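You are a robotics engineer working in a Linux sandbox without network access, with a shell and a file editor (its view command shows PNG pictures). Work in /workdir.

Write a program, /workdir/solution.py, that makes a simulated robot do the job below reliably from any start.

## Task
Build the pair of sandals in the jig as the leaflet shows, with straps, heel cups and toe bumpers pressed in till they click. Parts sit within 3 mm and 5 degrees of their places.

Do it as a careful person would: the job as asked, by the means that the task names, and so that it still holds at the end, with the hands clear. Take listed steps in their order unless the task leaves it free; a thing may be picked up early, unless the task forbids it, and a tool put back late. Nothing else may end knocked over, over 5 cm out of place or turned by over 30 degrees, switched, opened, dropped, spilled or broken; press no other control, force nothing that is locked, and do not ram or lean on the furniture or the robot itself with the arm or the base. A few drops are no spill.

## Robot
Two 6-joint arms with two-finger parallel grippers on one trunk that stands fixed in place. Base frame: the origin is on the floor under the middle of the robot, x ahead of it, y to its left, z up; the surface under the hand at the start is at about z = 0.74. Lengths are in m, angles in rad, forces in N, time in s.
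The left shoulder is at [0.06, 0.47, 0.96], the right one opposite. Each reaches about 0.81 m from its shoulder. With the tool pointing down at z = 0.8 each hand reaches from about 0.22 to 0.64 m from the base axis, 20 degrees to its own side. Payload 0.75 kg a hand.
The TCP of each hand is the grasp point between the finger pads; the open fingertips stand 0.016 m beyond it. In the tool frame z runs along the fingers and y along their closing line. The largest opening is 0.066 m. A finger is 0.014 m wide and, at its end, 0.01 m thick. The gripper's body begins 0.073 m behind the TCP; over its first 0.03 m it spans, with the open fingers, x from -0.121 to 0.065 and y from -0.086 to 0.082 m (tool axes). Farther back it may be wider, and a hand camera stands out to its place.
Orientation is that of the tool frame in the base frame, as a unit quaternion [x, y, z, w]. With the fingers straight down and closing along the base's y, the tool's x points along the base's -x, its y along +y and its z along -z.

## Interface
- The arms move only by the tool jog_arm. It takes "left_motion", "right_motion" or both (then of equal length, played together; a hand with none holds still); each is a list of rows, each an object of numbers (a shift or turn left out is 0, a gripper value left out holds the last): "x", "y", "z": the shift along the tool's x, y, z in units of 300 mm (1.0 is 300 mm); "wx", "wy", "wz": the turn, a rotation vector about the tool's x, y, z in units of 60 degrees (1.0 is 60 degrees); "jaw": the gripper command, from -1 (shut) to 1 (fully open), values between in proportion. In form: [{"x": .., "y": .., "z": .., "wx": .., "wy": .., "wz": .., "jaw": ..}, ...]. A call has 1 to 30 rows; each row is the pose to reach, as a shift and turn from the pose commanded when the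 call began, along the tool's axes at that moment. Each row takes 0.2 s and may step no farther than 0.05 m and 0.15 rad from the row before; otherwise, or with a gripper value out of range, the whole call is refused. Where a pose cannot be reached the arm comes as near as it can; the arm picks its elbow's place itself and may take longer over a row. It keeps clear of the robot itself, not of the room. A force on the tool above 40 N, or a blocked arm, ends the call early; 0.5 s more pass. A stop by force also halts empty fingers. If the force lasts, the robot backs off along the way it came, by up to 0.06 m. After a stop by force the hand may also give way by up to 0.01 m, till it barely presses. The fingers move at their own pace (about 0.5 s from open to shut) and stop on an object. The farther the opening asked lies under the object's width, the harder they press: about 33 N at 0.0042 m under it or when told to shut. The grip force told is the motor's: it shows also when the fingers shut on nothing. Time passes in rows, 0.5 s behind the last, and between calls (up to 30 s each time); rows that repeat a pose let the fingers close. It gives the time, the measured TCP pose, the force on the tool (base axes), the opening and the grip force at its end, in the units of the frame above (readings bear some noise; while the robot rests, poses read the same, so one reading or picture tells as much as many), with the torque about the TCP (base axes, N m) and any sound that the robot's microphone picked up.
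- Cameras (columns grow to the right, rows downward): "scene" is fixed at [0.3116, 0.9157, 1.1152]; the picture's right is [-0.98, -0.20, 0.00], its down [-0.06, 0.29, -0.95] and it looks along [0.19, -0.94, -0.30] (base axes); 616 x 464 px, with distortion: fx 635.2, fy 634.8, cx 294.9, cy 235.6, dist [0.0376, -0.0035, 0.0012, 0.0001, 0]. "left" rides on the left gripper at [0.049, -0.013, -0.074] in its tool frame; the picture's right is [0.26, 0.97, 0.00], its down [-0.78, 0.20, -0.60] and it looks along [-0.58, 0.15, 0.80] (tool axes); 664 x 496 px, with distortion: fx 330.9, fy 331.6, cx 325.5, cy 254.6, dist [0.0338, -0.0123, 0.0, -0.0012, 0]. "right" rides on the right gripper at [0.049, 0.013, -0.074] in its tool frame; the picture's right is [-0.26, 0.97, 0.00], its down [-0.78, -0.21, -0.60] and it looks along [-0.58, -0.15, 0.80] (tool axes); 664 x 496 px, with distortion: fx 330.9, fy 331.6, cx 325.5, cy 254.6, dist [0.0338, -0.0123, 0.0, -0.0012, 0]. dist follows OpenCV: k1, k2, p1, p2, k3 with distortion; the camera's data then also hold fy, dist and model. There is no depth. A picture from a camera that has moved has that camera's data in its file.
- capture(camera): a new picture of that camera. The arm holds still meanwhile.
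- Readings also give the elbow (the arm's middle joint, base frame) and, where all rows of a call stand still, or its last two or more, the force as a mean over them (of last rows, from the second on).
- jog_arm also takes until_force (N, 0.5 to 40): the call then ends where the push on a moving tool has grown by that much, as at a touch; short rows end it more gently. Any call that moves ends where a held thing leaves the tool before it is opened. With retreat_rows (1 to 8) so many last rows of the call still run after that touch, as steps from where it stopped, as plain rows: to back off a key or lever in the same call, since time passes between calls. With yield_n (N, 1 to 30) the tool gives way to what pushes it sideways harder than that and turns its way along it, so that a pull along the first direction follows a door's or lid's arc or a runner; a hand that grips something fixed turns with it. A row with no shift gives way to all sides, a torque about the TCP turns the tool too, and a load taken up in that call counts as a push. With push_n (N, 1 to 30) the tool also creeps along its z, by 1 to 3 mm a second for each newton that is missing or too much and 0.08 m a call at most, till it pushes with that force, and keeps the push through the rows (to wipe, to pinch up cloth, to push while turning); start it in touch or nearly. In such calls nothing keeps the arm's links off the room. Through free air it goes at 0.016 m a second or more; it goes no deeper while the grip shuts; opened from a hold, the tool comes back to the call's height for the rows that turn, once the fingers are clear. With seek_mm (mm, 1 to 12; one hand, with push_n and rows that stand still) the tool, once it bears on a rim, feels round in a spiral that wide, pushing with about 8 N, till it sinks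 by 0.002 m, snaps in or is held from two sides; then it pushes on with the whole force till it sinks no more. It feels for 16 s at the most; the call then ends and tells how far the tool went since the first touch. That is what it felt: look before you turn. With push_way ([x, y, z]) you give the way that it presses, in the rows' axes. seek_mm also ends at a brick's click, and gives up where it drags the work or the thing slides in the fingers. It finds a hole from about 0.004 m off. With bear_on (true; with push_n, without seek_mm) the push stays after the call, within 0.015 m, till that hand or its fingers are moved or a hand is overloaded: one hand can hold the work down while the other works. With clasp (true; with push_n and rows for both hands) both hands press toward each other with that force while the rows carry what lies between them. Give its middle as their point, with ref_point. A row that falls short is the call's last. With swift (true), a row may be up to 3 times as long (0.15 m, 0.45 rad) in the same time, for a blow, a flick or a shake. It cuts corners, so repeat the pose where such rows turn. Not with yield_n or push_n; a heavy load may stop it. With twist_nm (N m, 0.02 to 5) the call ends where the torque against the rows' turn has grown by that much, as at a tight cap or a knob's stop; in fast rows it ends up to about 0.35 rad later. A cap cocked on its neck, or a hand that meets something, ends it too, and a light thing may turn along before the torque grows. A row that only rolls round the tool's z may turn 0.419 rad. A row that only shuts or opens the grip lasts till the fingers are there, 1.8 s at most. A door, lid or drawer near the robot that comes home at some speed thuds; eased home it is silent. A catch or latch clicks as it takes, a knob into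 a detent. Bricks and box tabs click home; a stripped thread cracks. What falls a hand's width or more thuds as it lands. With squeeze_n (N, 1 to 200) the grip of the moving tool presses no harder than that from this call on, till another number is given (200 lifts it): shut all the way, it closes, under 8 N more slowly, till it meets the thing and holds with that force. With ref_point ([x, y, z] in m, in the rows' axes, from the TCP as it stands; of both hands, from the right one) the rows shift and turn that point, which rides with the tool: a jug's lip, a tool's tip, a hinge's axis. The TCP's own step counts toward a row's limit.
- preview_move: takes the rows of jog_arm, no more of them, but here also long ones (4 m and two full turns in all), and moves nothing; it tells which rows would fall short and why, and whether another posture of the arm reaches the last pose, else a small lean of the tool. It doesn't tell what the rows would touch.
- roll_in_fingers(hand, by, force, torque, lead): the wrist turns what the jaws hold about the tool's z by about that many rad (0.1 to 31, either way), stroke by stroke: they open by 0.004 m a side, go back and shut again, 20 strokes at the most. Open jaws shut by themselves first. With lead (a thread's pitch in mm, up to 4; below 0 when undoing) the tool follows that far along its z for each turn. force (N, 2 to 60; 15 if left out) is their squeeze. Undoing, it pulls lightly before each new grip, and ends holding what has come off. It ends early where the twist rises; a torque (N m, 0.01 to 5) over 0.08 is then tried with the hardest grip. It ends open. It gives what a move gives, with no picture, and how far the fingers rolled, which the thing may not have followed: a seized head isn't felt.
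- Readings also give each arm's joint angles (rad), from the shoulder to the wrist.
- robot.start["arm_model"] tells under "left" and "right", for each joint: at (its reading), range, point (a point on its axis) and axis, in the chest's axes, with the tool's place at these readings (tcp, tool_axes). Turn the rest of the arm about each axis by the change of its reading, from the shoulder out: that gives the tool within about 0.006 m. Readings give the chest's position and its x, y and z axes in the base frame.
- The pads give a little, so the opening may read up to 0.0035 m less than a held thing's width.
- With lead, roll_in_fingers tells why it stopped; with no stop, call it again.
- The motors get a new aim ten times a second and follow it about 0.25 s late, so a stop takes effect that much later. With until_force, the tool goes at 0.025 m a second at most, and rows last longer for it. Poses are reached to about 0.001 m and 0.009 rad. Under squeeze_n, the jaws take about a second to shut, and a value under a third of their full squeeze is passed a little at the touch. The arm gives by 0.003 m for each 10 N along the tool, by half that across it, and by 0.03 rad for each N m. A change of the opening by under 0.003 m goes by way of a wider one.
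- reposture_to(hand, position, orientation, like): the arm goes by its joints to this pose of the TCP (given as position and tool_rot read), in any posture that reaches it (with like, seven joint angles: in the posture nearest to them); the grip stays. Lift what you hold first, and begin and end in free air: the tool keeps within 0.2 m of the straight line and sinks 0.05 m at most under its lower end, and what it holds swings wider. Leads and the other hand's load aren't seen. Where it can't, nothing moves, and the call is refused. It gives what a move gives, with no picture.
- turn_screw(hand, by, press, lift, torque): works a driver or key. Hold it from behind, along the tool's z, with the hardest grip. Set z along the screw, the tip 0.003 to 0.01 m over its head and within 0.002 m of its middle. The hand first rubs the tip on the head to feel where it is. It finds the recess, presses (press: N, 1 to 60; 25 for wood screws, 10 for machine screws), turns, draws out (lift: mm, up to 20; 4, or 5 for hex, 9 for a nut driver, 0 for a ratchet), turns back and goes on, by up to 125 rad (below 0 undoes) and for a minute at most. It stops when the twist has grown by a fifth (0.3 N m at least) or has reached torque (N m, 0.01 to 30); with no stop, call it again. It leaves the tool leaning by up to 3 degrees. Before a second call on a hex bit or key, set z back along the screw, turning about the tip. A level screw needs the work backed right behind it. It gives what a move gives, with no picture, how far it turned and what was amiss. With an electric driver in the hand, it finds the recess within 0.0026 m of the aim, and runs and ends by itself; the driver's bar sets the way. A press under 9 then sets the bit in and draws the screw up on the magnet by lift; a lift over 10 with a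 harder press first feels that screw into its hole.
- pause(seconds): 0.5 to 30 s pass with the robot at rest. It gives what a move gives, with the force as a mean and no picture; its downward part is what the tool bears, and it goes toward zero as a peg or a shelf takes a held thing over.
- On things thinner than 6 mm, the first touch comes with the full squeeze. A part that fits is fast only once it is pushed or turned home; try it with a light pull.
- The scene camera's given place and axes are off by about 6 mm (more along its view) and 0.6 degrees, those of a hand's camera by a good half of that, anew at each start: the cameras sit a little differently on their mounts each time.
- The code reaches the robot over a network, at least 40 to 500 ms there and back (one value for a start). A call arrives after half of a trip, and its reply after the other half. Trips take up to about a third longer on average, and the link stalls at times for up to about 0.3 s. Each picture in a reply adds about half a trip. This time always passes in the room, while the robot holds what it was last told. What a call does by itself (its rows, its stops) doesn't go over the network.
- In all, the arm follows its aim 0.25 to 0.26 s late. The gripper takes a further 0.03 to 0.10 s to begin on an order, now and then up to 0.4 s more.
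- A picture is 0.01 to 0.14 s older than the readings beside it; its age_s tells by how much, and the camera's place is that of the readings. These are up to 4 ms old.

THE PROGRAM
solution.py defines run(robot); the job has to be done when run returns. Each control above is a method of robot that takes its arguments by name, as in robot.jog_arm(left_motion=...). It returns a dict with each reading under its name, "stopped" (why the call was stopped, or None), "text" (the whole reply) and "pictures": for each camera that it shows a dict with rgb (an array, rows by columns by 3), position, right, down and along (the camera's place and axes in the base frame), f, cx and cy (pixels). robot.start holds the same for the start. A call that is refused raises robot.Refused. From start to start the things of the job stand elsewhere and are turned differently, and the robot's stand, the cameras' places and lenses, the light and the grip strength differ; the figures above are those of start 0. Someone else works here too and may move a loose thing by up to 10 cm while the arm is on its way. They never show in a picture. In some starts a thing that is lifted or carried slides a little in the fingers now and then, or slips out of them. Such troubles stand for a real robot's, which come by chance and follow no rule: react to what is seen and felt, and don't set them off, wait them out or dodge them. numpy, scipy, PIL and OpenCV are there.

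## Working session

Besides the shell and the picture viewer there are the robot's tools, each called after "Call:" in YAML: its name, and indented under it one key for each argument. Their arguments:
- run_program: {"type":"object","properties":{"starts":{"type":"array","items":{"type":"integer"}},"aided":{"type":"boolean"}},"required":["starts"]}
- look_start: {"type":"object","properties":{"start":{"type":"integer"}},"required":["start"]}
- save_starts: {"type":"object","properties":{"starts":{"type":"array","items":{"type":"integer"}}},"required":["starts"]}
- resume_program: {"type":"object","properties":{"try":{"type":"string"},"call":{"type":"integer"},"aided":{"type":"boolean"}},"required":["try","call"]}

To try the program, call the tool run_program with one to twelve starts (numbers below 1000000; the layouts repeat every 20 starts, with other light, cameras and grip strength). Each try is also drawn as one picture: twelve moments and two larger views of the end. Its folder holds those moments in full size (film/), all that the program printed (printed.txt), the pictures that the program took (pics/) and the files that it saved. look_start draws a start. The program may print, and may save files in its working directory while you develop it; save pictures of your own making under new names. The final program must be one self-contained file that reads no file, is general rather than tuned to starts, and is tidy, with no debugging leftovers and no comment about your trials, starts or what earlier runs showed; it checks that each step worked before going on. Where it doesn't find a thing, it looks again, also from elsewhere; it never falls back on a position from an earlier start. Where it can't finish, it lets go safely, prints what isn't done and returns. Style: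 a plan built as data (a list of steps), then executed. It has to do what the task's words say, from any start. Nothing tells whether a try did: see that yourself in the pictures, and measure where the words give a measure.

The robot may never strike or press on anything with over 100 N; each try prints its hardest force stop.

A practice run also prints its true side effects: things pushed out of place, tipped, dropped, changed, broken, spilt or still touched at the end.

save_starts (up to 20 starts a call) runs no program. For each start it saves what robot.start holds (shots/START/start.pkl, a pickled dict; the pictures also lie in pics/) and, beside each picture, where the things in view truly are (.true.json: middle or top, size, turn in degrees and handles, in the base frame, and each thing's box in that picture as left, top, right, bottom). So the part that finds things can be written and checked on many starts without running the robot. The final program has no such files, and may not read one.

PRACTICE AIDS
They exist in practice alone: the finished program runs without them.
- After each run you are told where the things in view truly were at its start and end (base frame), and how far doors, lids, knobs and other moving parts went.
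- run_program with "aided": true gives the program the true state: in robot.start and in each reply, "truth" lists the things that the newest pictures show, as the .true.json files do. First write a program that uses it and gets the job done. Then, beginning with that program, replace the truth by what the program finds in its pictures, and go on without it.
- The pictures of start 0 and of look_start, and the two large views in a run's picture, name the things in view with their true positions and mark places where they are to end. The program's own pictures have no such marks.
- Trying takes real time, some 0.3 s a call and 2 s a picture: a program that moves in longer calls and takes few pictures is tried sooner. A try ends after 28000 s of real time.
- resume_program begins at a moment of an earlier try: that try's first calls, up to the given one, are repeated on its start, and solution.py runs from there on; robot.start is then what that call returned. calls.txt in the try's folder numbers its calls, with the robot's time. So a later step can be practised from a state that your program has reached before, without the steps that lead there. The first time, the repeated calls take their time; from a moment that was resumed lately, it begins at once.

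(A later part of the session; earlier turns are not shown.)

```bash
cd /workdir && cat src/d_picture.py src/e_arm.py
```

```text
# ---------------------------------------------------------------- pictures

HUES = {"red": (357, 11, 0.50, 1.1), "orange": (26, 11, 0.72, 1.1), "cork": (30, 12, 0.33, 0.74),
        "brown": (28, 12, 0.45, 0.90), "yellow": (49, 10, 0.55, 1.1), "green": (140, 27, 0.17, 0.75),
        "teal": (183, 14, 0.45, 1.1), "blue": (214, 13, 0.55, 1.1), "purple": (268, 20, 0.35, 1.1),
        "pink": (335, 15, 0.20, 0.62)}
FINGER = @finger@
Contour = namedtuple("Contour", "point pixel across colour rim doubt")


def ramp(value, zero, one):
    return np.clip((value - zero) / (one - zero), 0, 1)


def sample(image, pixels):
    pixels = pixels.astype(np.float32)
    return cv2.remap(image, pixels[..., 0], pixels[..., 1], cv2.INTER_LINEAR, borderMode=cv2.BORDER_REPLICATE)


def white_balance(rgb):
    """Gains that make the bench, the commonest nearly grey surface, grey."""
    pixels = rgb[::3, ::3].reshape(-1, 3).astype(float)
    pixels = pixels[(pixels.min(1) > 70) & (pixels.max(1) < 245)]
    gains = np.ones(3)
    for limit in (0.25, 0.12, 0.06):
        balanced = pixels * gains
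        grey = pixels[np.ptp(balanced, axis=1) < limit * balanced.max(1)]
        if len(grey) > 100:
            gains = 1 / np.median(grey / grey.mean(1, keepdims=True), 0)
    return gains


def finger_points(gap, side):
    """Corners of one finger in the tool frame: tip (2), outer edge, inner edge, knuckle (2)."""
    return (np.array(FINGER) * MM + [0, gap / 2, 0]) * [1, side, 1]


class Picture:
    def __init__(self, shot, gains):
        self.focus = np.array([shot["f"], shot.get("fy", shot["f"])])
        self.centre = np.array([shot["cx"], shot["cy"]])
        self.distortion = np.array(shot.get("dist", np.zeros(5)), float)
        self.rgb = cv2.GaussianBlur(np.float32(shot["rgb"] * gains), (0, 0), 0.6)
        self.size = np.array(self.rgb.shape[1::-1])
        self.hue, self.saturation, self.value = cv2.split(cv2.cvtColor(self.rgb, cv2.COLOR_RGB2HSV))
        light = self.rgb @ np.float32([0.3, 0.55, 0.15])
        self.channels = np.dstack([light, self.rgb[..., 0] - light, self.rgb[..., 2] - light])
        self.seen = set()
        self.unmask()

    def unmask(self):
        self.clear, self.maps = np.ones(self.hue.shape, np.float32), {}

    def project(self, points):
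        """Pixels of points in the camera's frame."""
        flat = points[..., :2] / np.maximum(points[..., 2:], 1e-3)
        flat = flat / np.maximum(1, np.linalg.norm(flat, axis=-1, keepdims=True) / 2.2)
        k1, k2, p1, p2, k3 = self.distortion
        x, y = flat[..., 0], flat[..., 1]
        r = np.minimum(x * x + y * y, 2.0)
        skew = np.stack([2 * p1 * x * y + p2 * (r + 2 * x * x), p1 * (r + 2 * y * y) + 2 * p2 * x * y], -1)
        return (flat * (1 + r * (k1 + r * (k2 + r * k3)))[..., None] + skew) * self.focus + self.centre

    def slopes(self, points):
        """How the pixels of points change with the points: n x 2 x 3."""
        out = np.zeros((len(points), 2, 3))
        out[:, 0, 0] = out[:, 1, 1] = 1
        out[:, :, 2] = -points[:, :2] / points[:, 2:]
        return out * self.focus[:, None] / points[:, 2:, None]

    def rays(self, pixels):
        flat = (np.reshape(pixels, (-1, 2)) - self.centre) / self.focus
        flat = cv2.undistortPoints(flat[:, None], np.eye(3), self.distortion)[:, 0]
        return np.c_[flat, np.ones(len(flat))]

    def mask_fingers(self, mount, gap):
        covered = np.zeros(self.clear.shape, np.uint8)
        for side in (1, -1):
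            corners = apply(inverse(mount), finger_points(gap, side))
            for chosen in ((0, 1, 2, 3), (1, 3, 4, 5)):
                ends = corners[list(chosen)]
                points = np.concatenate([np.linspace(a, b, 12) for a, b in itertools.combinations(ends, 2)])
                cv2.fillConvexPoly(covered, cv2.convexHull(np.int32(self.project(points))), 1)
        self.clear = np.float32(1 - cv2.dilate(covered, np.ones((7, 7), np.uint8)))
        self.clear[[0, 1, -2, -1]] = self.clear[:, [0, 1, -2, -1]] = 0
        self.maps = {}

    def likeness(self, colour, blur=0):
        """Per pixel, from 0 to 1, how well it matches a colour."""
        if (colour, blur) not in self.maps:
            self.maps[colour, blur] = self.blurred(self.likeness(colour), blur) if blur else self.match(colour)
        return self.maps[colour, blur]

    def blurred(self, image, blur):
        weight = cv2.GaussianBlur(self.clear, (0, 0), blur)
        return cv2.GaussianBlur(image * self.clear, (0, 0), blur) / np.maximum(weight, 0.05)

    def match(self, colour):
        if colour in HUES:
            hue, spread, least, most = HUES[colour]
            off = abs((self.hue - hue + 180) % 360 - 180)
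            return (ramp(off, 1.4 * spread, 0.8 * spread) * ramp(self.saturation, least - 0.08, least + 0.04)
                    * ramp(self.saturation, most + 0.08, most - 0.02) * ramp(self.value, 12, 30))
        grey = (self.saturation < 0.15) & (self.clear > 0) & (self.value > 70)
        bench = np.median(self.value[grey]) if grey.sum() > 500 else 150
        if colour == "black":
            return ramp(self.value, 0.55 * bench, 0.38 * bench) * ramp(self.saturation, 0.45, 0.3)
        pale = ramp(self.saturation, 0.3, 0.17) * ramp(self.value, 40, 65)
        return pale * (ramp(self.value, 0.9 * bench, min(1.3 * bench, 250)) * 0.6 + 0.4) if colour == "white" else pale

    def contour(self, body, bodies, views, spacing=4.0):
        """The edge points of a body that can be seen; views holds each body's pose in the camera's frame."""
        view = views[body]
        eye = inverse(view)[:3, 3]
        distance = max(norm(np.clip(eye, *body.box) - eye), 0.06)
        edges = body.edges(eye, min(spacing * distance / self.focus[0] / MM, 4.0))
        points = apply(view, edges.point)
        pixels = self.project(points)
        keep = np.flatnonzero((points[:, 2] > 0.02) & np.all((pixels > 3) & (pixels < self.size - 4), 1))
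        keep = keep[self.clear[pixels[keep, 1].astype(int), pixels[keep, 0].astype(int)] > 0]
        for other in bodies:
            back = inverse(views[other])
            if len(keep) and self.may_hide(other, views[other], points[keep]):
                keep = keep[~other.hides(back[:3, 3], apply(back, points[keep]))]
        slopes = self.slopes(points[keep])
        along, outward = (np.einsum("nij,nj->ni", slopes, v[keep] @ view[:3, :3].T) for v in (edges.tangent, edges.normal))
        across = unit(along[:, ::-1] * [1, -1])
        across *= np.where(np.sum(across * outward, 1) < 0, -1, 1)[:, None]
        doubt = np.hypot(0.35, edges.doubt[keep] * self.focus[0] / points[keep, 2])
        return Contour(edges.point[keep], pixels[keep], across, edges.colour[keep], edges.rim[keep], doubt)

    @staticmethod
    def may_hide(body, view, points):
        middle = apply(view, body.middle)
        along = np.clip(points @ middle / np.sum(points * points, 1), 0, 1)
        return np.linalg.norm(along[:, None] * points - middle, axis=1).min() < body.radius

    def find_edges(self, contour, reach):
        """How far (px) along its normal each contour point meets a fitting edge, and how clear that is (0: none)."""
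        count = len(contour.pixel)
        if not count:
            return np.zeros(0), np.zeros(0)
        steps = np.arange(-2 * int(reach) - 7, 2 * int(reach) + 8) / 2
        pixels = contour.pixel[:, None] + steps[:, None] * contour.across[:, None]
        profile, clear = sample(self.channels, pixels), sample(self.clear, pixels)
        own = np.zeros(clear.shape, np.float32)
        for colour in set(contour.colour):
            chosen = contour.colour == colour
            own[chosen] = sample(self.likeness(colour), pixels[chosen])

        def at(values, offset):
            return values[:, 6 + offset:values.shape[1] - 6 + offset]

        change = at(profile, -2) - at(profile, 2)
        tint = np.linalg.norm(change * np.float32([0.5, 1.3, 1.3]), axis=2)
        white, black, peg = (contour.colour[:, None] == colour for colour in ("white", "black", "peg"))
        by_light = white | black | contour.rim[:, None]
        strength = np.where(by_light, np.where(black, -1, 1) * change[..., 0], tint)
        inside, outside = (at(own, -4) + at(own, -6)) / 2, np.minimum(at(own, 4), at(own, 6))
        score = np.sqrt(np.maximum(strength, 0)) * inside * np.where(by_light, 1, 1 - np.where(peg, 0.7, 0.9) * outside)
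        score *= (at(clear, -3) > 0.99) & (at(clear, 3) > 0.99) & (strength > 7)
        peak = (strength[:, 1:-1] >= strength[:, :-2]) & (strength[:, 1:-1] > strength[:, 2:])
        places, score = steps[7:-7], score[:, 1:-1] * peak
        best = np.argmax(score * np.exp(-(places / reach) ** 2), 1)
        rows = np.arange(count)
        before, top, after = (strength[rows, best + k] for k in range(3))
        fine = 0.25 * (before - after) / np.minimum(before - 2 * top + after, -1e-3)
        return places[best] + np.clip(fine, -0.25, 0.25), ramp(score[rows, best], 0.8, 4.0)

    def agreement(self, contour, pixels, blur):
        """For many placings of a contour (m x n x 2), how far its colours lie inside it rather than outside."""
        total = np.zeros(len(pixels))
        for colour in set(contour.colour) - {"peg", "brown"}:
            chosen = contour.colour == colour
            step, at = blur * contour.across[chosen], pixels[:, chosen]
            image = self.likeness(colour, blur * 0.7)
            total += np.sum((sample(image, at - step) - sample(image, at + step)) * sample(self.clear, at), 1)
        return total


# ---------------------------------------------------------------- the arms

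DOWN = np.diag([-1.0, 1, -1])
JOINT_AXES = np.eye(3)[[2, 1, 1, 2, 1, 2]]
LINKS = np.array([[0, 0, 0], [0.06, 0, 0.3], [0, 0, 0.3], [0, 0, 0], [0, 0, 0.1997], [0, 0, 0]])
RANGES = np.array([[-3.04, -1.8, 0.3, -3.04, 0.02, -3.04], [3.04, 1.219, 3.09, 3.04, 2.19, 3.04]])
REACH = 0.605
OPEN = 0.066
MOUNTS = {"left": pose([0.049, -0.0125, -0.074], rot(np.array([-31.19, -24.01, 72.36]) * DEG)),
          "right": pose([0.049, 0.0125, -0.074], rot(np.array([-25.68, -33.41, 100.85]) * DEG))}
STIFFNESS = np.array([70.0, 250, 230, 100, 100, 14])

# The trim takes readings to true poses: joint offsets, bending under weight, shifts of base and tool, and a
# remainder that wanders as the arm moves.
TRIM_DOUBT = np.r_[[0.035] * 3, [0.05] * 3, [0.02] * 4, [0.005] * 3, [0.001] * 3, [0.005] * 3, [0.0006] * 3, [0.002] * 3]
WANDER = slice(19, 25)

# The lag takes commands to readings: a bias and a friction band for each joint, sag under weight, and a shift of
# the controller's aim.
LAG = np.r_[[0] * 6, 0.005, 0.013, 0.0095, 0.0025, 0.003, 0.0065, 0.04, 0.013, 0.05, 0.07, [0] * 3]
LAG_DOUBT = np.r_[[0.004] * 6, 0.002, 0.004, 0.003, 0.001, 0.001, 0.002, 0.015, 0.015, 0.04, 0.04, [0.002] * 3]
BIAS, AIM = slice(0, 6), slice(16, 19)


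class Trouble(Exception):
    """A move or a look did not work out."""


def attitude(yaw, tilt):
    """Tool axes with the fingers leaning forward by tilt, then turned about the vertical."""
    return rz(yaw) @ ry(-tilt) @ DOWN


class Hand:
    """One arm: its readings, its kinematics, and moves to true poses that allow for sag and friction."""

    def __init__(self, robot, name):
        self.robot, self.name = robot, name
        self.side = 1 if name == "left" else -1
        self.signs = np.where(JOINT_AXES[:, 2] > 0, -self.side, 1)
        self.shoulder = np.array([0.06, 0.47 * self.side, 0.96])
        self.mount, self.trim, self.slot = MOUNTS[name], np.zeros(len(TRIM_DOUBT)), None
        self.gains, self.looked_from, self.load = None, None, None
        self.sounds = []
        self.read(robot.start)
        self.command, self.opening = self.forward(self.angles)[0], OPEN
        self.lag, self.lag_covariance = LAG.copy(), np.diag(LAG_DOUBT ** 2)
        self.ways, self.run = np.ones(6), np.zeros(6)

    def read(self, reply):
        self.angles = np.delete(reply[self.name + "_joint angles"], 2)
        self.gap = reply[self.name + "_finger_gap"]
        self.sounds += [sound for sound in str(reply.get("heard")).replace(",", " ").split() if sound in ("snap", "pop")]

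    def forward(self, angles):
        """The tool's pose and its Jacobian."""
        place, axes, points, ways = self.shoulder, np.eye(3), [], []
        for axis, link, angle in zip(JOINT_AXES * self.signs[:, None], LINKS, angles):
            points.append(place)
            ways.append(axes @ axis)
            axes = axes @ rot(axis * angle)
            place = place + axes @ link
        return pose(place, axes), np.hstack([np.cross(ways, place - np.array(points)), ways]).T

    def wrist(self, tool):
        return tool[:3, 3] - tool[:3, 2] * LINKS[4, 2] - self.shoulder

    def solve(self, tool):
        wrist = self.wrist(tool)
        upper, lower, crank = norm(LINKS[1]), LINKS[2, 2], np.arctan2(LINKS[1, 0], LINKS[1, 2])
        bend = np.arccos(np.clip((min(norm(wrist), REACH) ** 2 - upper ** 2 - lower ** 2) / (2 * upper * lower), -1, 1))
        waist = np.arctan2(wrist[1], wrist[0])
        lean = np.arctan2(norm(wrist[:2]), wrist[2]) - np.arctan2(lower * np.sin(bend), upper + lower * np.cos(bend))
        rest = (rz(waist) @ ry(lean + bend)).T @ tool[:3, :3]
        return self.signs * [waist, lean - crank, bend + crank, np.arctan2(rest[1, 2], rest[0, 2]),
                             np.arccos(np.clip(rest[2, 2], -1, 1)), np.arctan2(rest[2, 1], -rest[2, 0])]

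    def true_pose(self, angles):
        """Where the tool truly is at these readings, and how that changes with the trim."""
        weight = -self.forward(angles)[1][2, 1:5]
        tool, jacobian = self.forward(angles + self.trim[:6] + np.r_[0, weight * self.trim[6:10], 0])
        slopes = np.hstack([jacobian, jacobian[:, 1:5] * weight, np.eye(6)[:, :3], turned(tool[:3, :3]), np.eye(6)])
        return nudged(tool, slopes[:, 10:] @ self.trim[10:]), slopes

    @property
    def tool(self):
        return self.true_pose(self.angles)[0]

    @property
    def camera(self):
        return self.tool @ self.mount

    def reading_for(self, target, rounds=4):
        """The pose that the arm reads when the tool is truly at the target."""
        reading = target
        for _ in range(rounds):
            angles = self.solve(reading)
            reading = nudged(self.forward(angles)[0], difference(target, self.true_pose(angles)[0]))
        return reading

    def strain(self, target, reserve=0.0):
        """How far (rad) a true pose lies beyond the arm's easy range, with a reserve for the shoulder."""
        reading = self.reading_for(target, 2)
        angles, margins = self.solve(reading), np.array([0.1, reserve, 0.1, 0.15, 0.1, 0.15])
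        beyond = np.maximum(RANGES[0] + margins - angles, angles + margins - RANGES[1])
        return max(0, beyond.max()) + 10 * max(0, norm(self.wrist(reading)) - REACH)

    def lag_slopes(self, angles):
        weight = -self.forward(angles)[1][2, 1:5]
        return np.hstack([np.eye(6), -np.diag(self.ways), np.eye(6)[:, 1:5] * weight])

    def command_for(self, angles, push):
        """The command that draws the joints to these readings, there to bear down with push (N)."""
        aim = angles - self.lag_slopes(angles) @ self.lag[:AIM.start] - push * self.forward(angles)[1][2] / STIFFNESS
        command = shifted(self.forward(np.clip(aim, *RANGES))[0], -self.lag[AIM])
        return self.forward(np.clip(self.solve(command), *RANGES))[0]

    def doubt_lag(self, bias, aim):
        self.lag_covariance[BIAS, BIAS] += bias ** 2 * np.eye(6)
        self.lag_covariance[AIM, AIM] += aim ** 2 * np.eye(3)

    def learn_lag(self):
        """Learns from the joints that ran freely at the end of a move."""
        aim, ran = self.solve(shifted(self.command, self.lag[AIM])), self.run > 0.0025
        slopes = np.hstack([self.lag_slopes(self.angles), np.linalg.pinv(self.forward(aim)[1])[:, :3]])[ran]
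        miss = (self.angles - aim)[ran] - slopes[:, :AIM.start] @ self.lag[:AIM.start]
        noise = 0.0004 ** 2 * np.eye(len(miss))
        surprise = miss @ np.linalg.solve(slopes @ self.lag_covariance @ slopes.T + noise, miss) > 30
        self.doubt_lag(0.001 * surprise, 0.004 * surprise)
        gain = self.lag_covariance @ slopes.T @ np.linalg.inv(slopes @ self.lag_covariance @ slopes.T + noise)
        self.lag += gain @ miss
        self.lag_covariance -= gain @ slopes @ self.lag_covariance
        self.doubt_lag(0.001 * surprise, 0.002 * surprise)

    def send(self, commands):
        """Plays commanded poses as rows. Tells whether all of them ran."""
        rows, last = [], self.command
        for command in commands:
            delta = difference(command, last)
            count = int(max(norm(delta[:3]) / 0.045, norm(delta[3:]) / 0.135)) + 1
            rows += [nudged(last, delta * (k + 1) / count) for k in range(count)]
            last = command
        for first in range(0, len(rows), 30):
            steps = [inverse(self.command) @ row for row in rows[first:first + 30]]
            values = [np.r_[s[:3, 3] / 0.3, rotvec(s[:3, :3]) / (60 * DEG), 2 * self.opening / OPEN - 1] for s in steps]
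            motion = [dict(zip(("x", "y", "z", "wx", "wy", "wz", "jaw"), map(float, row))) for row in values]
            reply = self.robot.jog_arm(**{self.name + "_motion": motion})
            self.read(reply)
            self.command = self.command @ steps[-1]
            if reply["stopped"] or "out of reach" in reply["text"]:
                self.command = self.forward(self.angles)[0]
                self.doubt_lag(0.002, 0.002)
                return False
        return True

    def follow(self, track, push=None):
        """Takes the joints through a list of readings. With a push (N), the tool may end in touch."""
        commands, before = [], self.angles
        for angles in track:
            turning = (angles - before) * self.ways < -0.0005
            self.ways = np.where(turning, -self.ways, self.ways)
            onward = np.maximum((angles - before) * self.ways, 0)
            self.run, before = np.where(turning, 0, self.run) + onward, before + onward * self.ways
            commands.append(self.command_for(angles, push or 0.0))
        self.doubt_lag(0.0008 + 0.012 * abs(track[-1] - self.angles).max(), 0.0001)
        done = self.send(commands)
        if done and push is None:
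            self.learn_lag()
        else:
            self.run = np.zeros(6)
        return done

    def track_to(self, reading, step):
        """Readings along the straight way to a pose, in steps that shorten toward its end."""
        delta = difference(self.forward(self.angles)[0], reading)
        length, remaining = max(norm(delta[:3]), 0.27 * norm(delta[3:]), 1e-6), [0.0]
        while remaining[-1] < length:
            remaining.append(remaining[-1] + min(step, 0.003 + 1.5 * remaining[-1]))
        return [self.solve(nudged(reading, delta * left / length)) for left in remaining[-2::-1]]

    def move(self, target, step=0.032, push=None):
        return self.follow(self.track_to(self.reading_for(target), step), push)

    def approach(self, target):
        """Goes to a true pose so that each joint ends running the way it will run when the tool goes on down."""
        reading = self.reading_for(target)
        goal = self.solve(reading)
        descent = goal - self.solve(shifted(reading, UP * 0.004))
        before = goal - np.where(descent < 0, -1, 1) * np.clip(abs(descent), 0.004, 0.012)
        return self.follow(self.track_to(self.forward(before)[0], 0.02) + [before, (before + 2 * goal) / 3, goal])

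    def set_fingers(self, opening):
        self.opening = min(opening, OPEN)
        self.send([self.command] * 3)

    def start_from(self, target):
        """Goes to a pose by the joints, so that the commanded pose is known exactly."""
        self.read(self.robot.reposture_to(hand=self.name, position=target[:3, 3].tolist(),
                                          orientation=Rotation.from_matrix(target[:3, :3]).as_quat().tolist()))
        self.command = target
```

```bash
cd /workdir && cat src/f_world.py src/g_plan.py
```

```text
# ---------------------------------------------------------------- what is known of the bench

Fit = namedtuple("Fit", "view information pull quality count")
BENCH = (0.24, 0.66, -0.62, 0.52)


def spread(shift, turn):
    """A covariance from standard deviations in mm and degrees."""
    return np.diag(np.r_[np.array(shift) * MM, np.array(turn) * DEG] ** 2)


def lever(arm):
    """Takes a nudge about one point to the same nudge about a point that lies at arm from it."""
    out = np.eye(6)
    out[:3, 3:] = -np.cross(np.eye(3), arm)
    return out


NOTHING = np.zeros((6, 6))
FIT_ERROR = spread([0.12, 0.12, 0.25], [0.12, 0.12, 0.08])
FOUND = spread([8, 8, 0.05], [0.02, 0.02, 8])
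LOOSE = spread([1, 1, 0], [0, 0, 1])
HELD = spread([0.15, 0.05, 0.15], [0.15, 0.4, 0.15])
SLID = spread([3.5, 0.4, 3.5], [1.5, 8, 1.5])
SEATED = spread([0.3, 0.3, 0.1], [0.1, 0.1, 0.4])
GOOD = 0.45


def coarse_search(picture, contour, view, covariance, random):
    """The likeliest placing of a contour among those that the covariance allows, by the colours alone."""
    contour = Contour(*(column[::len(contour.pixel) // 110 + 1] for column in contour))
    arms = contour.point @ view[:3, :3].T
    weight = np.linalg.inv(covariance)
    mean, scatter = np.zeros(6), covariance * 1.7
    for _ in range(7):
        deltas = np.vstack([mean, random.multivariate_normal(mean, scatter, 240, method="eigh")])
        turns = Rotation.from_rotvec(deltas[:, 3:]).as_matrix()
        pixels = picture.project(arms @ turns.transpose(0, 2, 1) + (view[:3, 3] + deltas[:, :3])[:, None])
        width = np.sqrt(np.mean(np.sum((pixels - pixels[0]) * contour.across, 2) ** 2))
        blur = next(b for b in (2, 4, 8, 14) if width < 3 * b or b == 14)
        scores = picture.agreement(contour, pixels, blur) / len(arms) - 0.002 * np.sum(deltas @ weight * deltas, 1)
        best = deltas[np.argsort(-scores)[:20]]
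        mean, scatter = best[:10].mean(0), np.cov(best.T) * 1.2 + scatter * 0.1
        if width < 2.5:
            break
    return nudged(view, mean)


def edge_slopes(picture, contour, view):
    """How far each contour point moves along its normal (px) for a nudge of the view."""
    arms = contour.point @ view[:3, :3].T
    along = np.einsum("ni,nij->nj", contour.across, picture.slopes(arms + view[:3, 3]))
    return np.c_[along, np.cross(arms, along)]


def fit_edges(picture, outline, expected, covariance, view):
    """Draws a view onto the picture's edges. outline(view) gives the contour."""
    weight = np.linalg.inv(covariance)
    for reach in (7, 4, 3):
        contour = outline(view)
        if len(contour.pixel) < 10:
            return None
        offsets, clarity = picture.find_edges(contour, reach)
        slopes, start, step = edge_slopes(picture, contour, view), difference(view, expected), np.zeros(6)
        for scale in (reach / 2, reach / 3, reach / 4):
            misses = offsets - slopes @ step
            weights = clarity / (contour.doubt ** 2 + 0.3) / (1 + (misses / np.hypot(scale, contour.doubt / 2)) ** 2) ** 2
            information = slopes.T @ (slopes * weights[:, None]) / 3
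            pull = slopes.T @ (weights * offsets) / 3 + information @ start
            step = np.linalg.solve(information + weight, pull) - start
        view = nudged(expected, start + step)
    hits = np.minimum(2 * clarity, 1) * np.exp(-0.5 * (offsets - slopes @ step) ** 2 / (0.6 + contour.doubt ** 2))
    return Fit(view, information, pull, float(hits.mean()), float(hits.sum()))


def calibrate_mount(hand, pictures):
    """Places the hand's camera by the edges of the open fingers."""
    covariance = spread([3, 3, 4], [0.25] * 3)
    views = []
    for picture in pictures:
        def outline(view):
            points, ways = [], []
            for side in (1, -1):
                front, back, outer, inner = finger_points(hand.gap, side)[:4]
                for a, b, shares in ((outer, front, (0.5, 0.97, 14)), (front, back, (0.25, 0.75, 5)), (back, inner, (0.04, 0.6, 14))):
                    points.append(a + np.linspace(*shares)[:, None] * (b - a))
                    ways.append(np.tile((a - b) * side * 0.01, (shares[2], 1)))
            points = np.vstack(points)
            pixels = picture.project(apply(view, points))
            across = unit(picture.project(apply(view, points + np.vstack(ways))) - pixels)[:, ::-1] * [1, -1]
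            count = len(points)
            return Contour(points, pixels, across, np.full(count, "black", object), np.zeros(count, bool), np.full(count, 0.3))

        expected = inverse(MOUNTS[hand.name])
        picture.unmask()
        start = coarse_search(picture, outline(expected), expected, covariance, np.random.default_rng(0))
        fit = fit_edges(picture, outline, expected, covariance, start)
        views.append((fit.quality, difference(fit.view, expected)))
    best = max(quality for quality, _ in views)
    if best > 0.6:
        hand.mount = inverse(nudged(expected, np.mean([delta for quality, delta in views if quality > 0.9 * best], 0)))
    return best > 0.6


class World:
    """A Kalman filter over the arms' trims and the poses of all things, fed by the hands' pictures."""

    def __init__(self, robot):
        self.robot = robot
        self.hands = {1: Hand(robot, "left"), -1: Hand(robot, "right")}
        self.jig, self.rack = Body("jig", 0, jig_prisms()), Body("rack", 0, rack_prisms())
        self.parts = {(kind, side): Body(kind, side, part_prisms(kind, side)) for kind in COLOURS for side in (1, -1)}
        self.bodies = [self.jig, self.rack, *self.parts.values()]
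        size = 0
        for thing in (*self.hands.values(), *self.bodies):
            length = len(TRIM_DOUBT) if isinstance(thing, Hand) else 6
            thing.slot, size = slice(size, size + length), size + length
        self.covariance = np.zeros((size, size))
        for hand in self.hands.values():
            self.covariance[hand.slot, hand.slot] = np.diag(TRIM_DOUBT ** 2)
        self.random = np.random.default_rng(0)

    def place(self, thing):
        """The pose of a body or of a hand's tool in the base frame."""
        if thing is None:
            return np.eye(4)
        return thing.tool if isinstance(thing, Hand) else self.place(thing.parent) @ thing.pose

    def put(self, body, parent, relative, covariance):
        body.parent, body.pose = parent, relative
        self.covariance[body.slot], self.covariance[:, body.slot] = 0, 0
        self.loosen(body, covariance)

    def hand_over(self, body, parent, covariance):
        self.put(body, parent, inverse(self.place(parent)) @ self.place(body), covariance)

    def loosen(self, body, covariance):
        self.covariance[body.slot, body.slot] += covariance

    def known(self):
        return [body for body in self.bodies if body.pose is not None]

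    def slopes(self, hand, body):
        """How the body's pose in the camera's frame changes with the state."""
        out = np.zeros((6, len(self.covariance)))
        origin, thing = self.place(body)[:3, 3], body
        while isinstance(thing, Body):
            out[:, thing.slot] = lever(origin - self.place(thing)[:3, 3]) @ turned(self.place(thing.parent)[:3, :3])
            thing = thing.parent
        for arm, sign in ((thing, 1), (hand, -1)):
            if arm is not None:
                tool, slopes = arm.true_pose(arm.angles)
                out[:, arm.slot] += sign * lever(origin - tool[:3, 3]) @ slopes
        return turned(hand.camera[:3, :3].T) @ out

    def update(self, slopes, information, pull):
        shared = self.covariance @ slopes.T
        gain = shared @ np.linalg.inv(np.eye(len(pull)) + information @ slopes @ shared)
        change = gain @ pull
        self.covariance -= gain @ information @ shared.T
        self.covariance = (self.covariance + self.covariance.T) / 2
        for hand in self.hands.values():
            hand.trim += change[hand.slot]
        for body in self.known():
            body.pose = nudged(body.pose, change[body.slot])

    def fit(self, picture, hand, body, extra):
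        """Fits a body, allowing for an extra covariance of its pose. None where too little of it is in view."""
        back = inverse(hand.camera)
        views = {other: back @ self.place(other) for other in self.known()}
        expected, slopes = views[body], self.slopes(hand, body)

        def outline(view):
            moved = view @ inverse(expected)
            along = [body] + [other for other in views if body.parent is None or other.parent is body]
            return picture.contour(body, list(views), {**views, **{other: moved @ views[other] for other in along}})

        contour = outline(expected)
        if len(contour.pixel) < 14:
            return None
        usual = slopes @ self.covariance @ slopes.T + FIT_ERROR
        wide = usual + slopes[:, body.slot] @ extra @ slopes[:, body.slot].T
        moves = edge_slopes(picture, contour, expected)
        starts = []
        if np.percentile(np.sum(moves @ usual * moves, 1), 90) < 5 ** 2:
            starts.append(expected)
        if np.percentile(np.sum(moves @ wide * moves, 1), 90) > 2.5 ** 2:
            starts.append(coarse_search(picture, contour, expected, wide, self.random))
        fits = [fit for fit in (fit_edges(picture, outline, expected, wide, start) for start in starts) if fit]
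        return max(fits, key=lambda fit: fit.quality, default=None)

    def accept(self, hand, body, fit, extra):
        """Feeds a fit to the filter; the extra covariance is spent if the body has evidently moved."""
        damping = np.linalg.inv(np.eye(6) + fit.information @ FIT_ERROR)
        information, pull, slopes = damping @ fit.information, damping @ fit.pull, self.slopes(hand, body)

        def evidence(covariance):
            spreading = np.eye(6) + information @ covariance
            return pull @ covariance @ np.linalg.solve(spreading, pull) - np.linalg.slogdet(spreading)[1]

        usual = slopes @ self.covariance @ slopes.T
        if evidence(usual + slopes[:, body.slot] @ extra @ slopes[:, body.slot].T) > evidence(usual) + 8:
            self.loosen(body, extra)
        self.update(slopes, information, pull)

    def track(self, picture, hand, body, extra=NOTHING):
        fit = self.fit(picture, hand, body, extra)
        body.quality = fit.quality if fit else None
        if fit and fit.quality > GOOD and fit.count > 12:
            self.accept(hand, body, fit, extra)
            picture.seen.add(body)
        return body in picture.seen

    def snap(self, hand):
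        shot = self.robot.capture(camera=hand.name)["pictures"][hand.name]
        if hand.gains is None:
            hand.gains = white_balance(shot["rgb"])
        picture = Picture(shot, hand.gains)
        picture.mask_fingers(hand.mount, hand.gap)
        moved = 1 if hand.looked_from is None else norm(difference(hand.tool, hand.looked_from) * [1, 1, 1, 0.2, 0.2, 0.2])
        kept, hand.looked_from = 0.75 * np.exp(-moved / 0.1), hand.tool
        rows = np.arange(len(self.covariance))[hand.slot][WANDER]
        hand.trim[WANDER] *= kept
        self.covariance[rows] *= kept
        self.covariance[:, rows] *= kept
        self.covariance[rows, rows] += (1 - kept ** 2) * TRIM_DOUBT[WANDER] ** 2
        return picture

    def look(self, hand, subject=None, extra=FOUND, distance=0.2):
        """Takes a picture and fits the things near the tool; the subject may be off by an extra covariance."""
        picture = self.snap(hand)
        tip = hand.tool[:3, 3]
        for body in self.known():
            place = self.place(body)
            near = norm(np.clip(apply(inverse(place), tip), *body.box) - apply(inverse(place), tip)) < distance
            if body.parent is None and body.side:
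                self.loosen(body, LOOSE)
            if near and body is not subject and not isinstance(body.parent, Hand):
                self.track(picture, hand, body)
        if subject is not None and subject.pose is not None:
            self.track(picture, hand, subject, extra)
        if hand.load is not None:
            self.loosen(hand.load, HELD)
            self.track(picture, hand, hand.load, SLID)
        return picture

    def occupied(self, points, but=()):
        """Which points lie inside a known thing."""
        out = np.zeros(points.shape[:-1], bool)
        for body in self.known():
            if body not in but:
                out |= body.holds(apply(inverse(self.place(body)), points))
        return out

    def candidates(self, picture, hand, body, area, turns):
        """Poses on the bench at which the body's top view matches the colours best."""
        cell, prism = np.clip(body.radius / 30, 2 * MM, 4 * MM), body.prisms[0]
        xs, ys = np.meshgrid(np.arange(*area[:2], cell), np.arange(*area[2:], cell))
        points = np.dstack([xs, ys, np.full(xs.shape, TABLE + 0.8 * prism.high * MM)])
        free = ~self.occupied(points, [other for other in self.known() if other not in picture.seen])
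        points = apply(inverse(hand.camera), points)
        pixels = picture.project(points)
        like = np.float32(sample(picture.likeness(prism.colour) * picture.clear, pixels) * (points[..., 2] > 0.03) * free)
        offsets = np.arange(-int(body.radius / cell) - 5, int(body.radius / cell) + 6) * cell
        spots = np.dstack([*np.meshgrid(offsets, offsets), np.full((len(offsets),) * 2, prism.high * MM / 2)])
        found = []
        for turn in turns:
            inside = np.float32(prism.depth(spots @ rz(turn) / MM) > 0)
            ring = cv2.dilate(inside, np.ones((7, 7))) - inside
            scores = cv2.filter2D(like, -1, inside / inside.sum() - 0.8 * ring / ring.sum(), borderType=cv2.BORDER_CONSTANT)
            for _ in range(2):
                at = np.unravel_index(np.argmax(scores), scores.shape)
                found.append((scores[at], xs[at], ys[at], turn))
                scores[np.hypot(xs - xs[at], ys - ys[at]) < 0.03] = 0
        chosen = []
        for score, x, y, turn in sorted(found, reverse=True):
            new = all(np.hypot(x - c[0, 3], y - c[1, 3]) > 0.015 or np.cos(turn - yaw_of(c)) < 0 for c in chosen)
            if new and score > max(0.1, 0.6 * max(found)[0]):
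                chosen.append(pose([x, y, TABLE], rz(turn)))
        return chosen[:4]

    def search(self, picture, hand, body, area):
        """Seeks a thing anywhere in an area (x from, x to, y from, y to) of the picture."""
        half, step = {"jig": (30, 10), "heel cushion": (0, 1), "shank": (90, 15), "ball cushion": (90, 20)}.get(body.kind, (180, 12))
        twin, doubt = self.parts.get((body.kind, -body.side)), FOUND * (25 if body is self.jig else 1)
        trials = []
        for guess in self.candidates(picture, hand, body, area, np.arange(-half, half + 1, step) * DEG):
            if twin is None or twin.pose is None or norm(self.place(twin)[:3, 3] - guess[:3, 3]) > 0.025:
                self.put(body, None, guess, doubt)
                fit = self.fit(picture, hand, body, NOTHING)
                if fit and fit.quality > 0.7 and fit.count > (100 if body.radius > 0.05 else 20):
                    trials.append((fit.quality, fit, guess))
        if not trials:
            body.pose = None
            return False
        _, fit, guess = max(trials, key=lambda trial: trial[0])
        self.put(body, None, guess, doubt)
        self.accept(hand, body, fit, NOTHING)
        body.quality = fit.quality
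        picture.seen.add(body)
        return True


# ---------------------------------------------------------------- choosing a grasp

Hold = namedtuple("Hold", "contact width heading cost")
Grasp = namedtuple("Grasp", "cost hand symmetry tool width")
PAD = np.array([3.0, 0, 12]) * MM
GRIPPER_BLOCKS = [((-0.03, 0.035), 0.088, (-0.073, -0.103)), ((0.04, 0.065), 0.028, (-0.073, -0.095)),
                  ((-0.121, -0.05), 0.04, (-0.085, -0.13))]


def cup_hold(skew):
    """Across the cup's wings; a hand that comes at it askew has to pass the farther wing."""
    angle = skew * DEG
    beyond = 11 * abs(np.sin(angle))
    contact = (7.5 + beyond * np.cos(angle), beyond * np.sin(angle), min(22 + 0.3 * abs(skew), 27))
    return Hold(contact, 40.5 * np.cos(angle) + 6, skew, 3 * abs(skew))


HOLDS = {"outsole": [Hold((-26, 0, 7.5), 54, 0, 0)],
         "footbed": [Hold((-26, 0, 7.5), 54, 0, 0)],
         "shank": [Hold((0, 0, 12), 10, 0, 0), Hold((0, 0, 12), 48, 90, 25), Hold((0, 0, 12), 48, -90, 25)],
         "heel cushion": [Hold((0, 0, 14), 22, 0, 0)],
         "ball cushion": [Hold((0, 0, 14), 22, 0, 0), Hold((0, 0, 14), 32, 90, 25), Hold((0, 0, 14), 32, -90, 25)],
         "heel cup": [cup_hold(skew) for skew in (0, 6, -6, 12, -12, 15, 18, 21, 24, 27, 30)],
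         "toe bumper": [Hold((-5.5, 0, 10), 44, skew, 3 * abs(skew)) for skew in (0, 6, -6, 12, -12)],
         "instep strap": [Hold((0, 0, 14), 48, 0, 0)],
         "middle strap": [Hold((0, 0, 10), 60, 0, 0)],
         "toe strap": [Hold((0, 0, 9), 60, 0, 0)]}


def symmetries(part):
    """The turns that leave a part looking the same."""
    step = 15 if part.kind == "heel cushion" else 180 if part.kind in INSERTS or part.kind in ARCHES else 360
    return [pose(axes=rz(turn * DEG)) for turn in range(0, 360, step)]


def hand_points(opening):
    """Points on the fingers and on the front of the gripper's body, in the tool frame."""
    grid = np.meshgrid(np.linspace(0, 0.065, 17), np.linspace(0, 1, 6), np.linspace(0, 1, 4), (1, -1))
    back, across, out, side = (values.ravel() for values in grid)
    fingers = np.c_[-0.003 - 0.36 * back + across * (0.012 + 0.55 * back),
                    side * (opening / 2 + out * (0.005 + 0.42 * back)), 0.016 - back]
    blocks = [np.stack(np.meshgrid(np.linspace(*xs, 6), np.arange(-y, y + MM, 0.008), zs), -1).reshape(-1, 3)
              for xs, y, zs in GRIPPER_BLOCKS]
    return np.vstack([fingers, *blocks])


class Relief:
    """A map of how high the known things stand over the bench."""
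    CORNER, SIZE = np.array([0.15, -0.75]), (1400, 750)

    def __init__(self, world, but=()):
        patches = []
        for body in world.known():
            if body not in but and not isinstance(body.parent, Hand):
                for rims in body.rims:
                    rims = apply(world.place(body), rims)
                    cells = np.int32(np.rint((rims[..., :2] - self.CORNER) / MM))
                    level = abs(cells[0] - cells[1]).max() < 3
                    patches.append((rims[..., 2].max(), cells[1] if level else cv2.convexHull(np.vstack(cells))))
        behind_rack = self.CORNER[0] + np.arange(self.SIZE[1]) * MM - world.place(world.rack)[0, 3] - 0.045
        leaflet = TABLE + 1.5 * np.maximum(behind_rack, 0)
        self.maps = {0: np.tile(np.float32(leaflet), (self.SIZE[0], 1))}
        for top, outline in sorted(patches, key=lambda patch: patch[0]):
            cv2.fillPoly(self.maps[0], [outline], top)

    def under(self, points, margin=0):
        """The greatest height within a margin (mm) of each point."""
        if margin not in self.maps:
            self.maps[margin] = cv2.dilate(self.maps[0], np.ones((2 * margin + 1,) * 2))
        cells = np.clip(np.rint((points[..., :2] - self.CORNER) / MM).astype(int), 0, np.array(self.SIZE[::-1]) - 1)
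        return self.maps[margin][cells[..., 1], cells[..., 0]]

    def room(self, points, margin=0):
        return float(np.min(points[..., 2] - self.under(points, margin)))

    def crowding(self, points):
        """A cost that grows as the points come near to things."""
        return sum(cost * (self.room(points, margin) < 0) for margin, cost in ((0, 150), (2, 30), (4, 5)))


def plan_grasp(world, hand, part, goal):
    """The most upright hold that the arm reaches both where the part is and where it goes, with room for the hand."""
    relief, best = Relief(world, [part]), Grasp(np.inf, hand, None, None, None)
    ends = [(world.place(part) @ symmetry, symmetry) for symmetry in symmetries(part)]
    for hold in HOLDS[part.kind]:
        points = hand_points(min(OPEN, (hold.width + 14) * MM))
        for tilt in range(10, 65, 3):
            tool = pose(np.array(hold.contact) * MM, attitude(hold.heading * DEG, tilt * DEG)) @ pose(-PAD)
            cost = tilt + hold.cost
            if cost < best.cost:
                cost += 3000 * hand.strain(goal @ tool, 0.06 if part.kind in SOCKETS else 0.03)
                cost += relief.crowding(apply(goal @ tool, points))
            for start, symmetry in ends:
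                at = start @ tool
                total = cost + 25 * (1 - np.cos(np.arctan2(-at[0, 1], at[1, 1]) + 0.3 * hand.side))
                if total < best.cost:
                    total += relief.crowding(apply(at, points))
                if total < best.cost:
                    total += 3000 * hand.strain(at, 0.012)
                if total < best.cost:
                    best = Grasp(total, hand, symmetry, tool, hold.width * MM)
    return best
```

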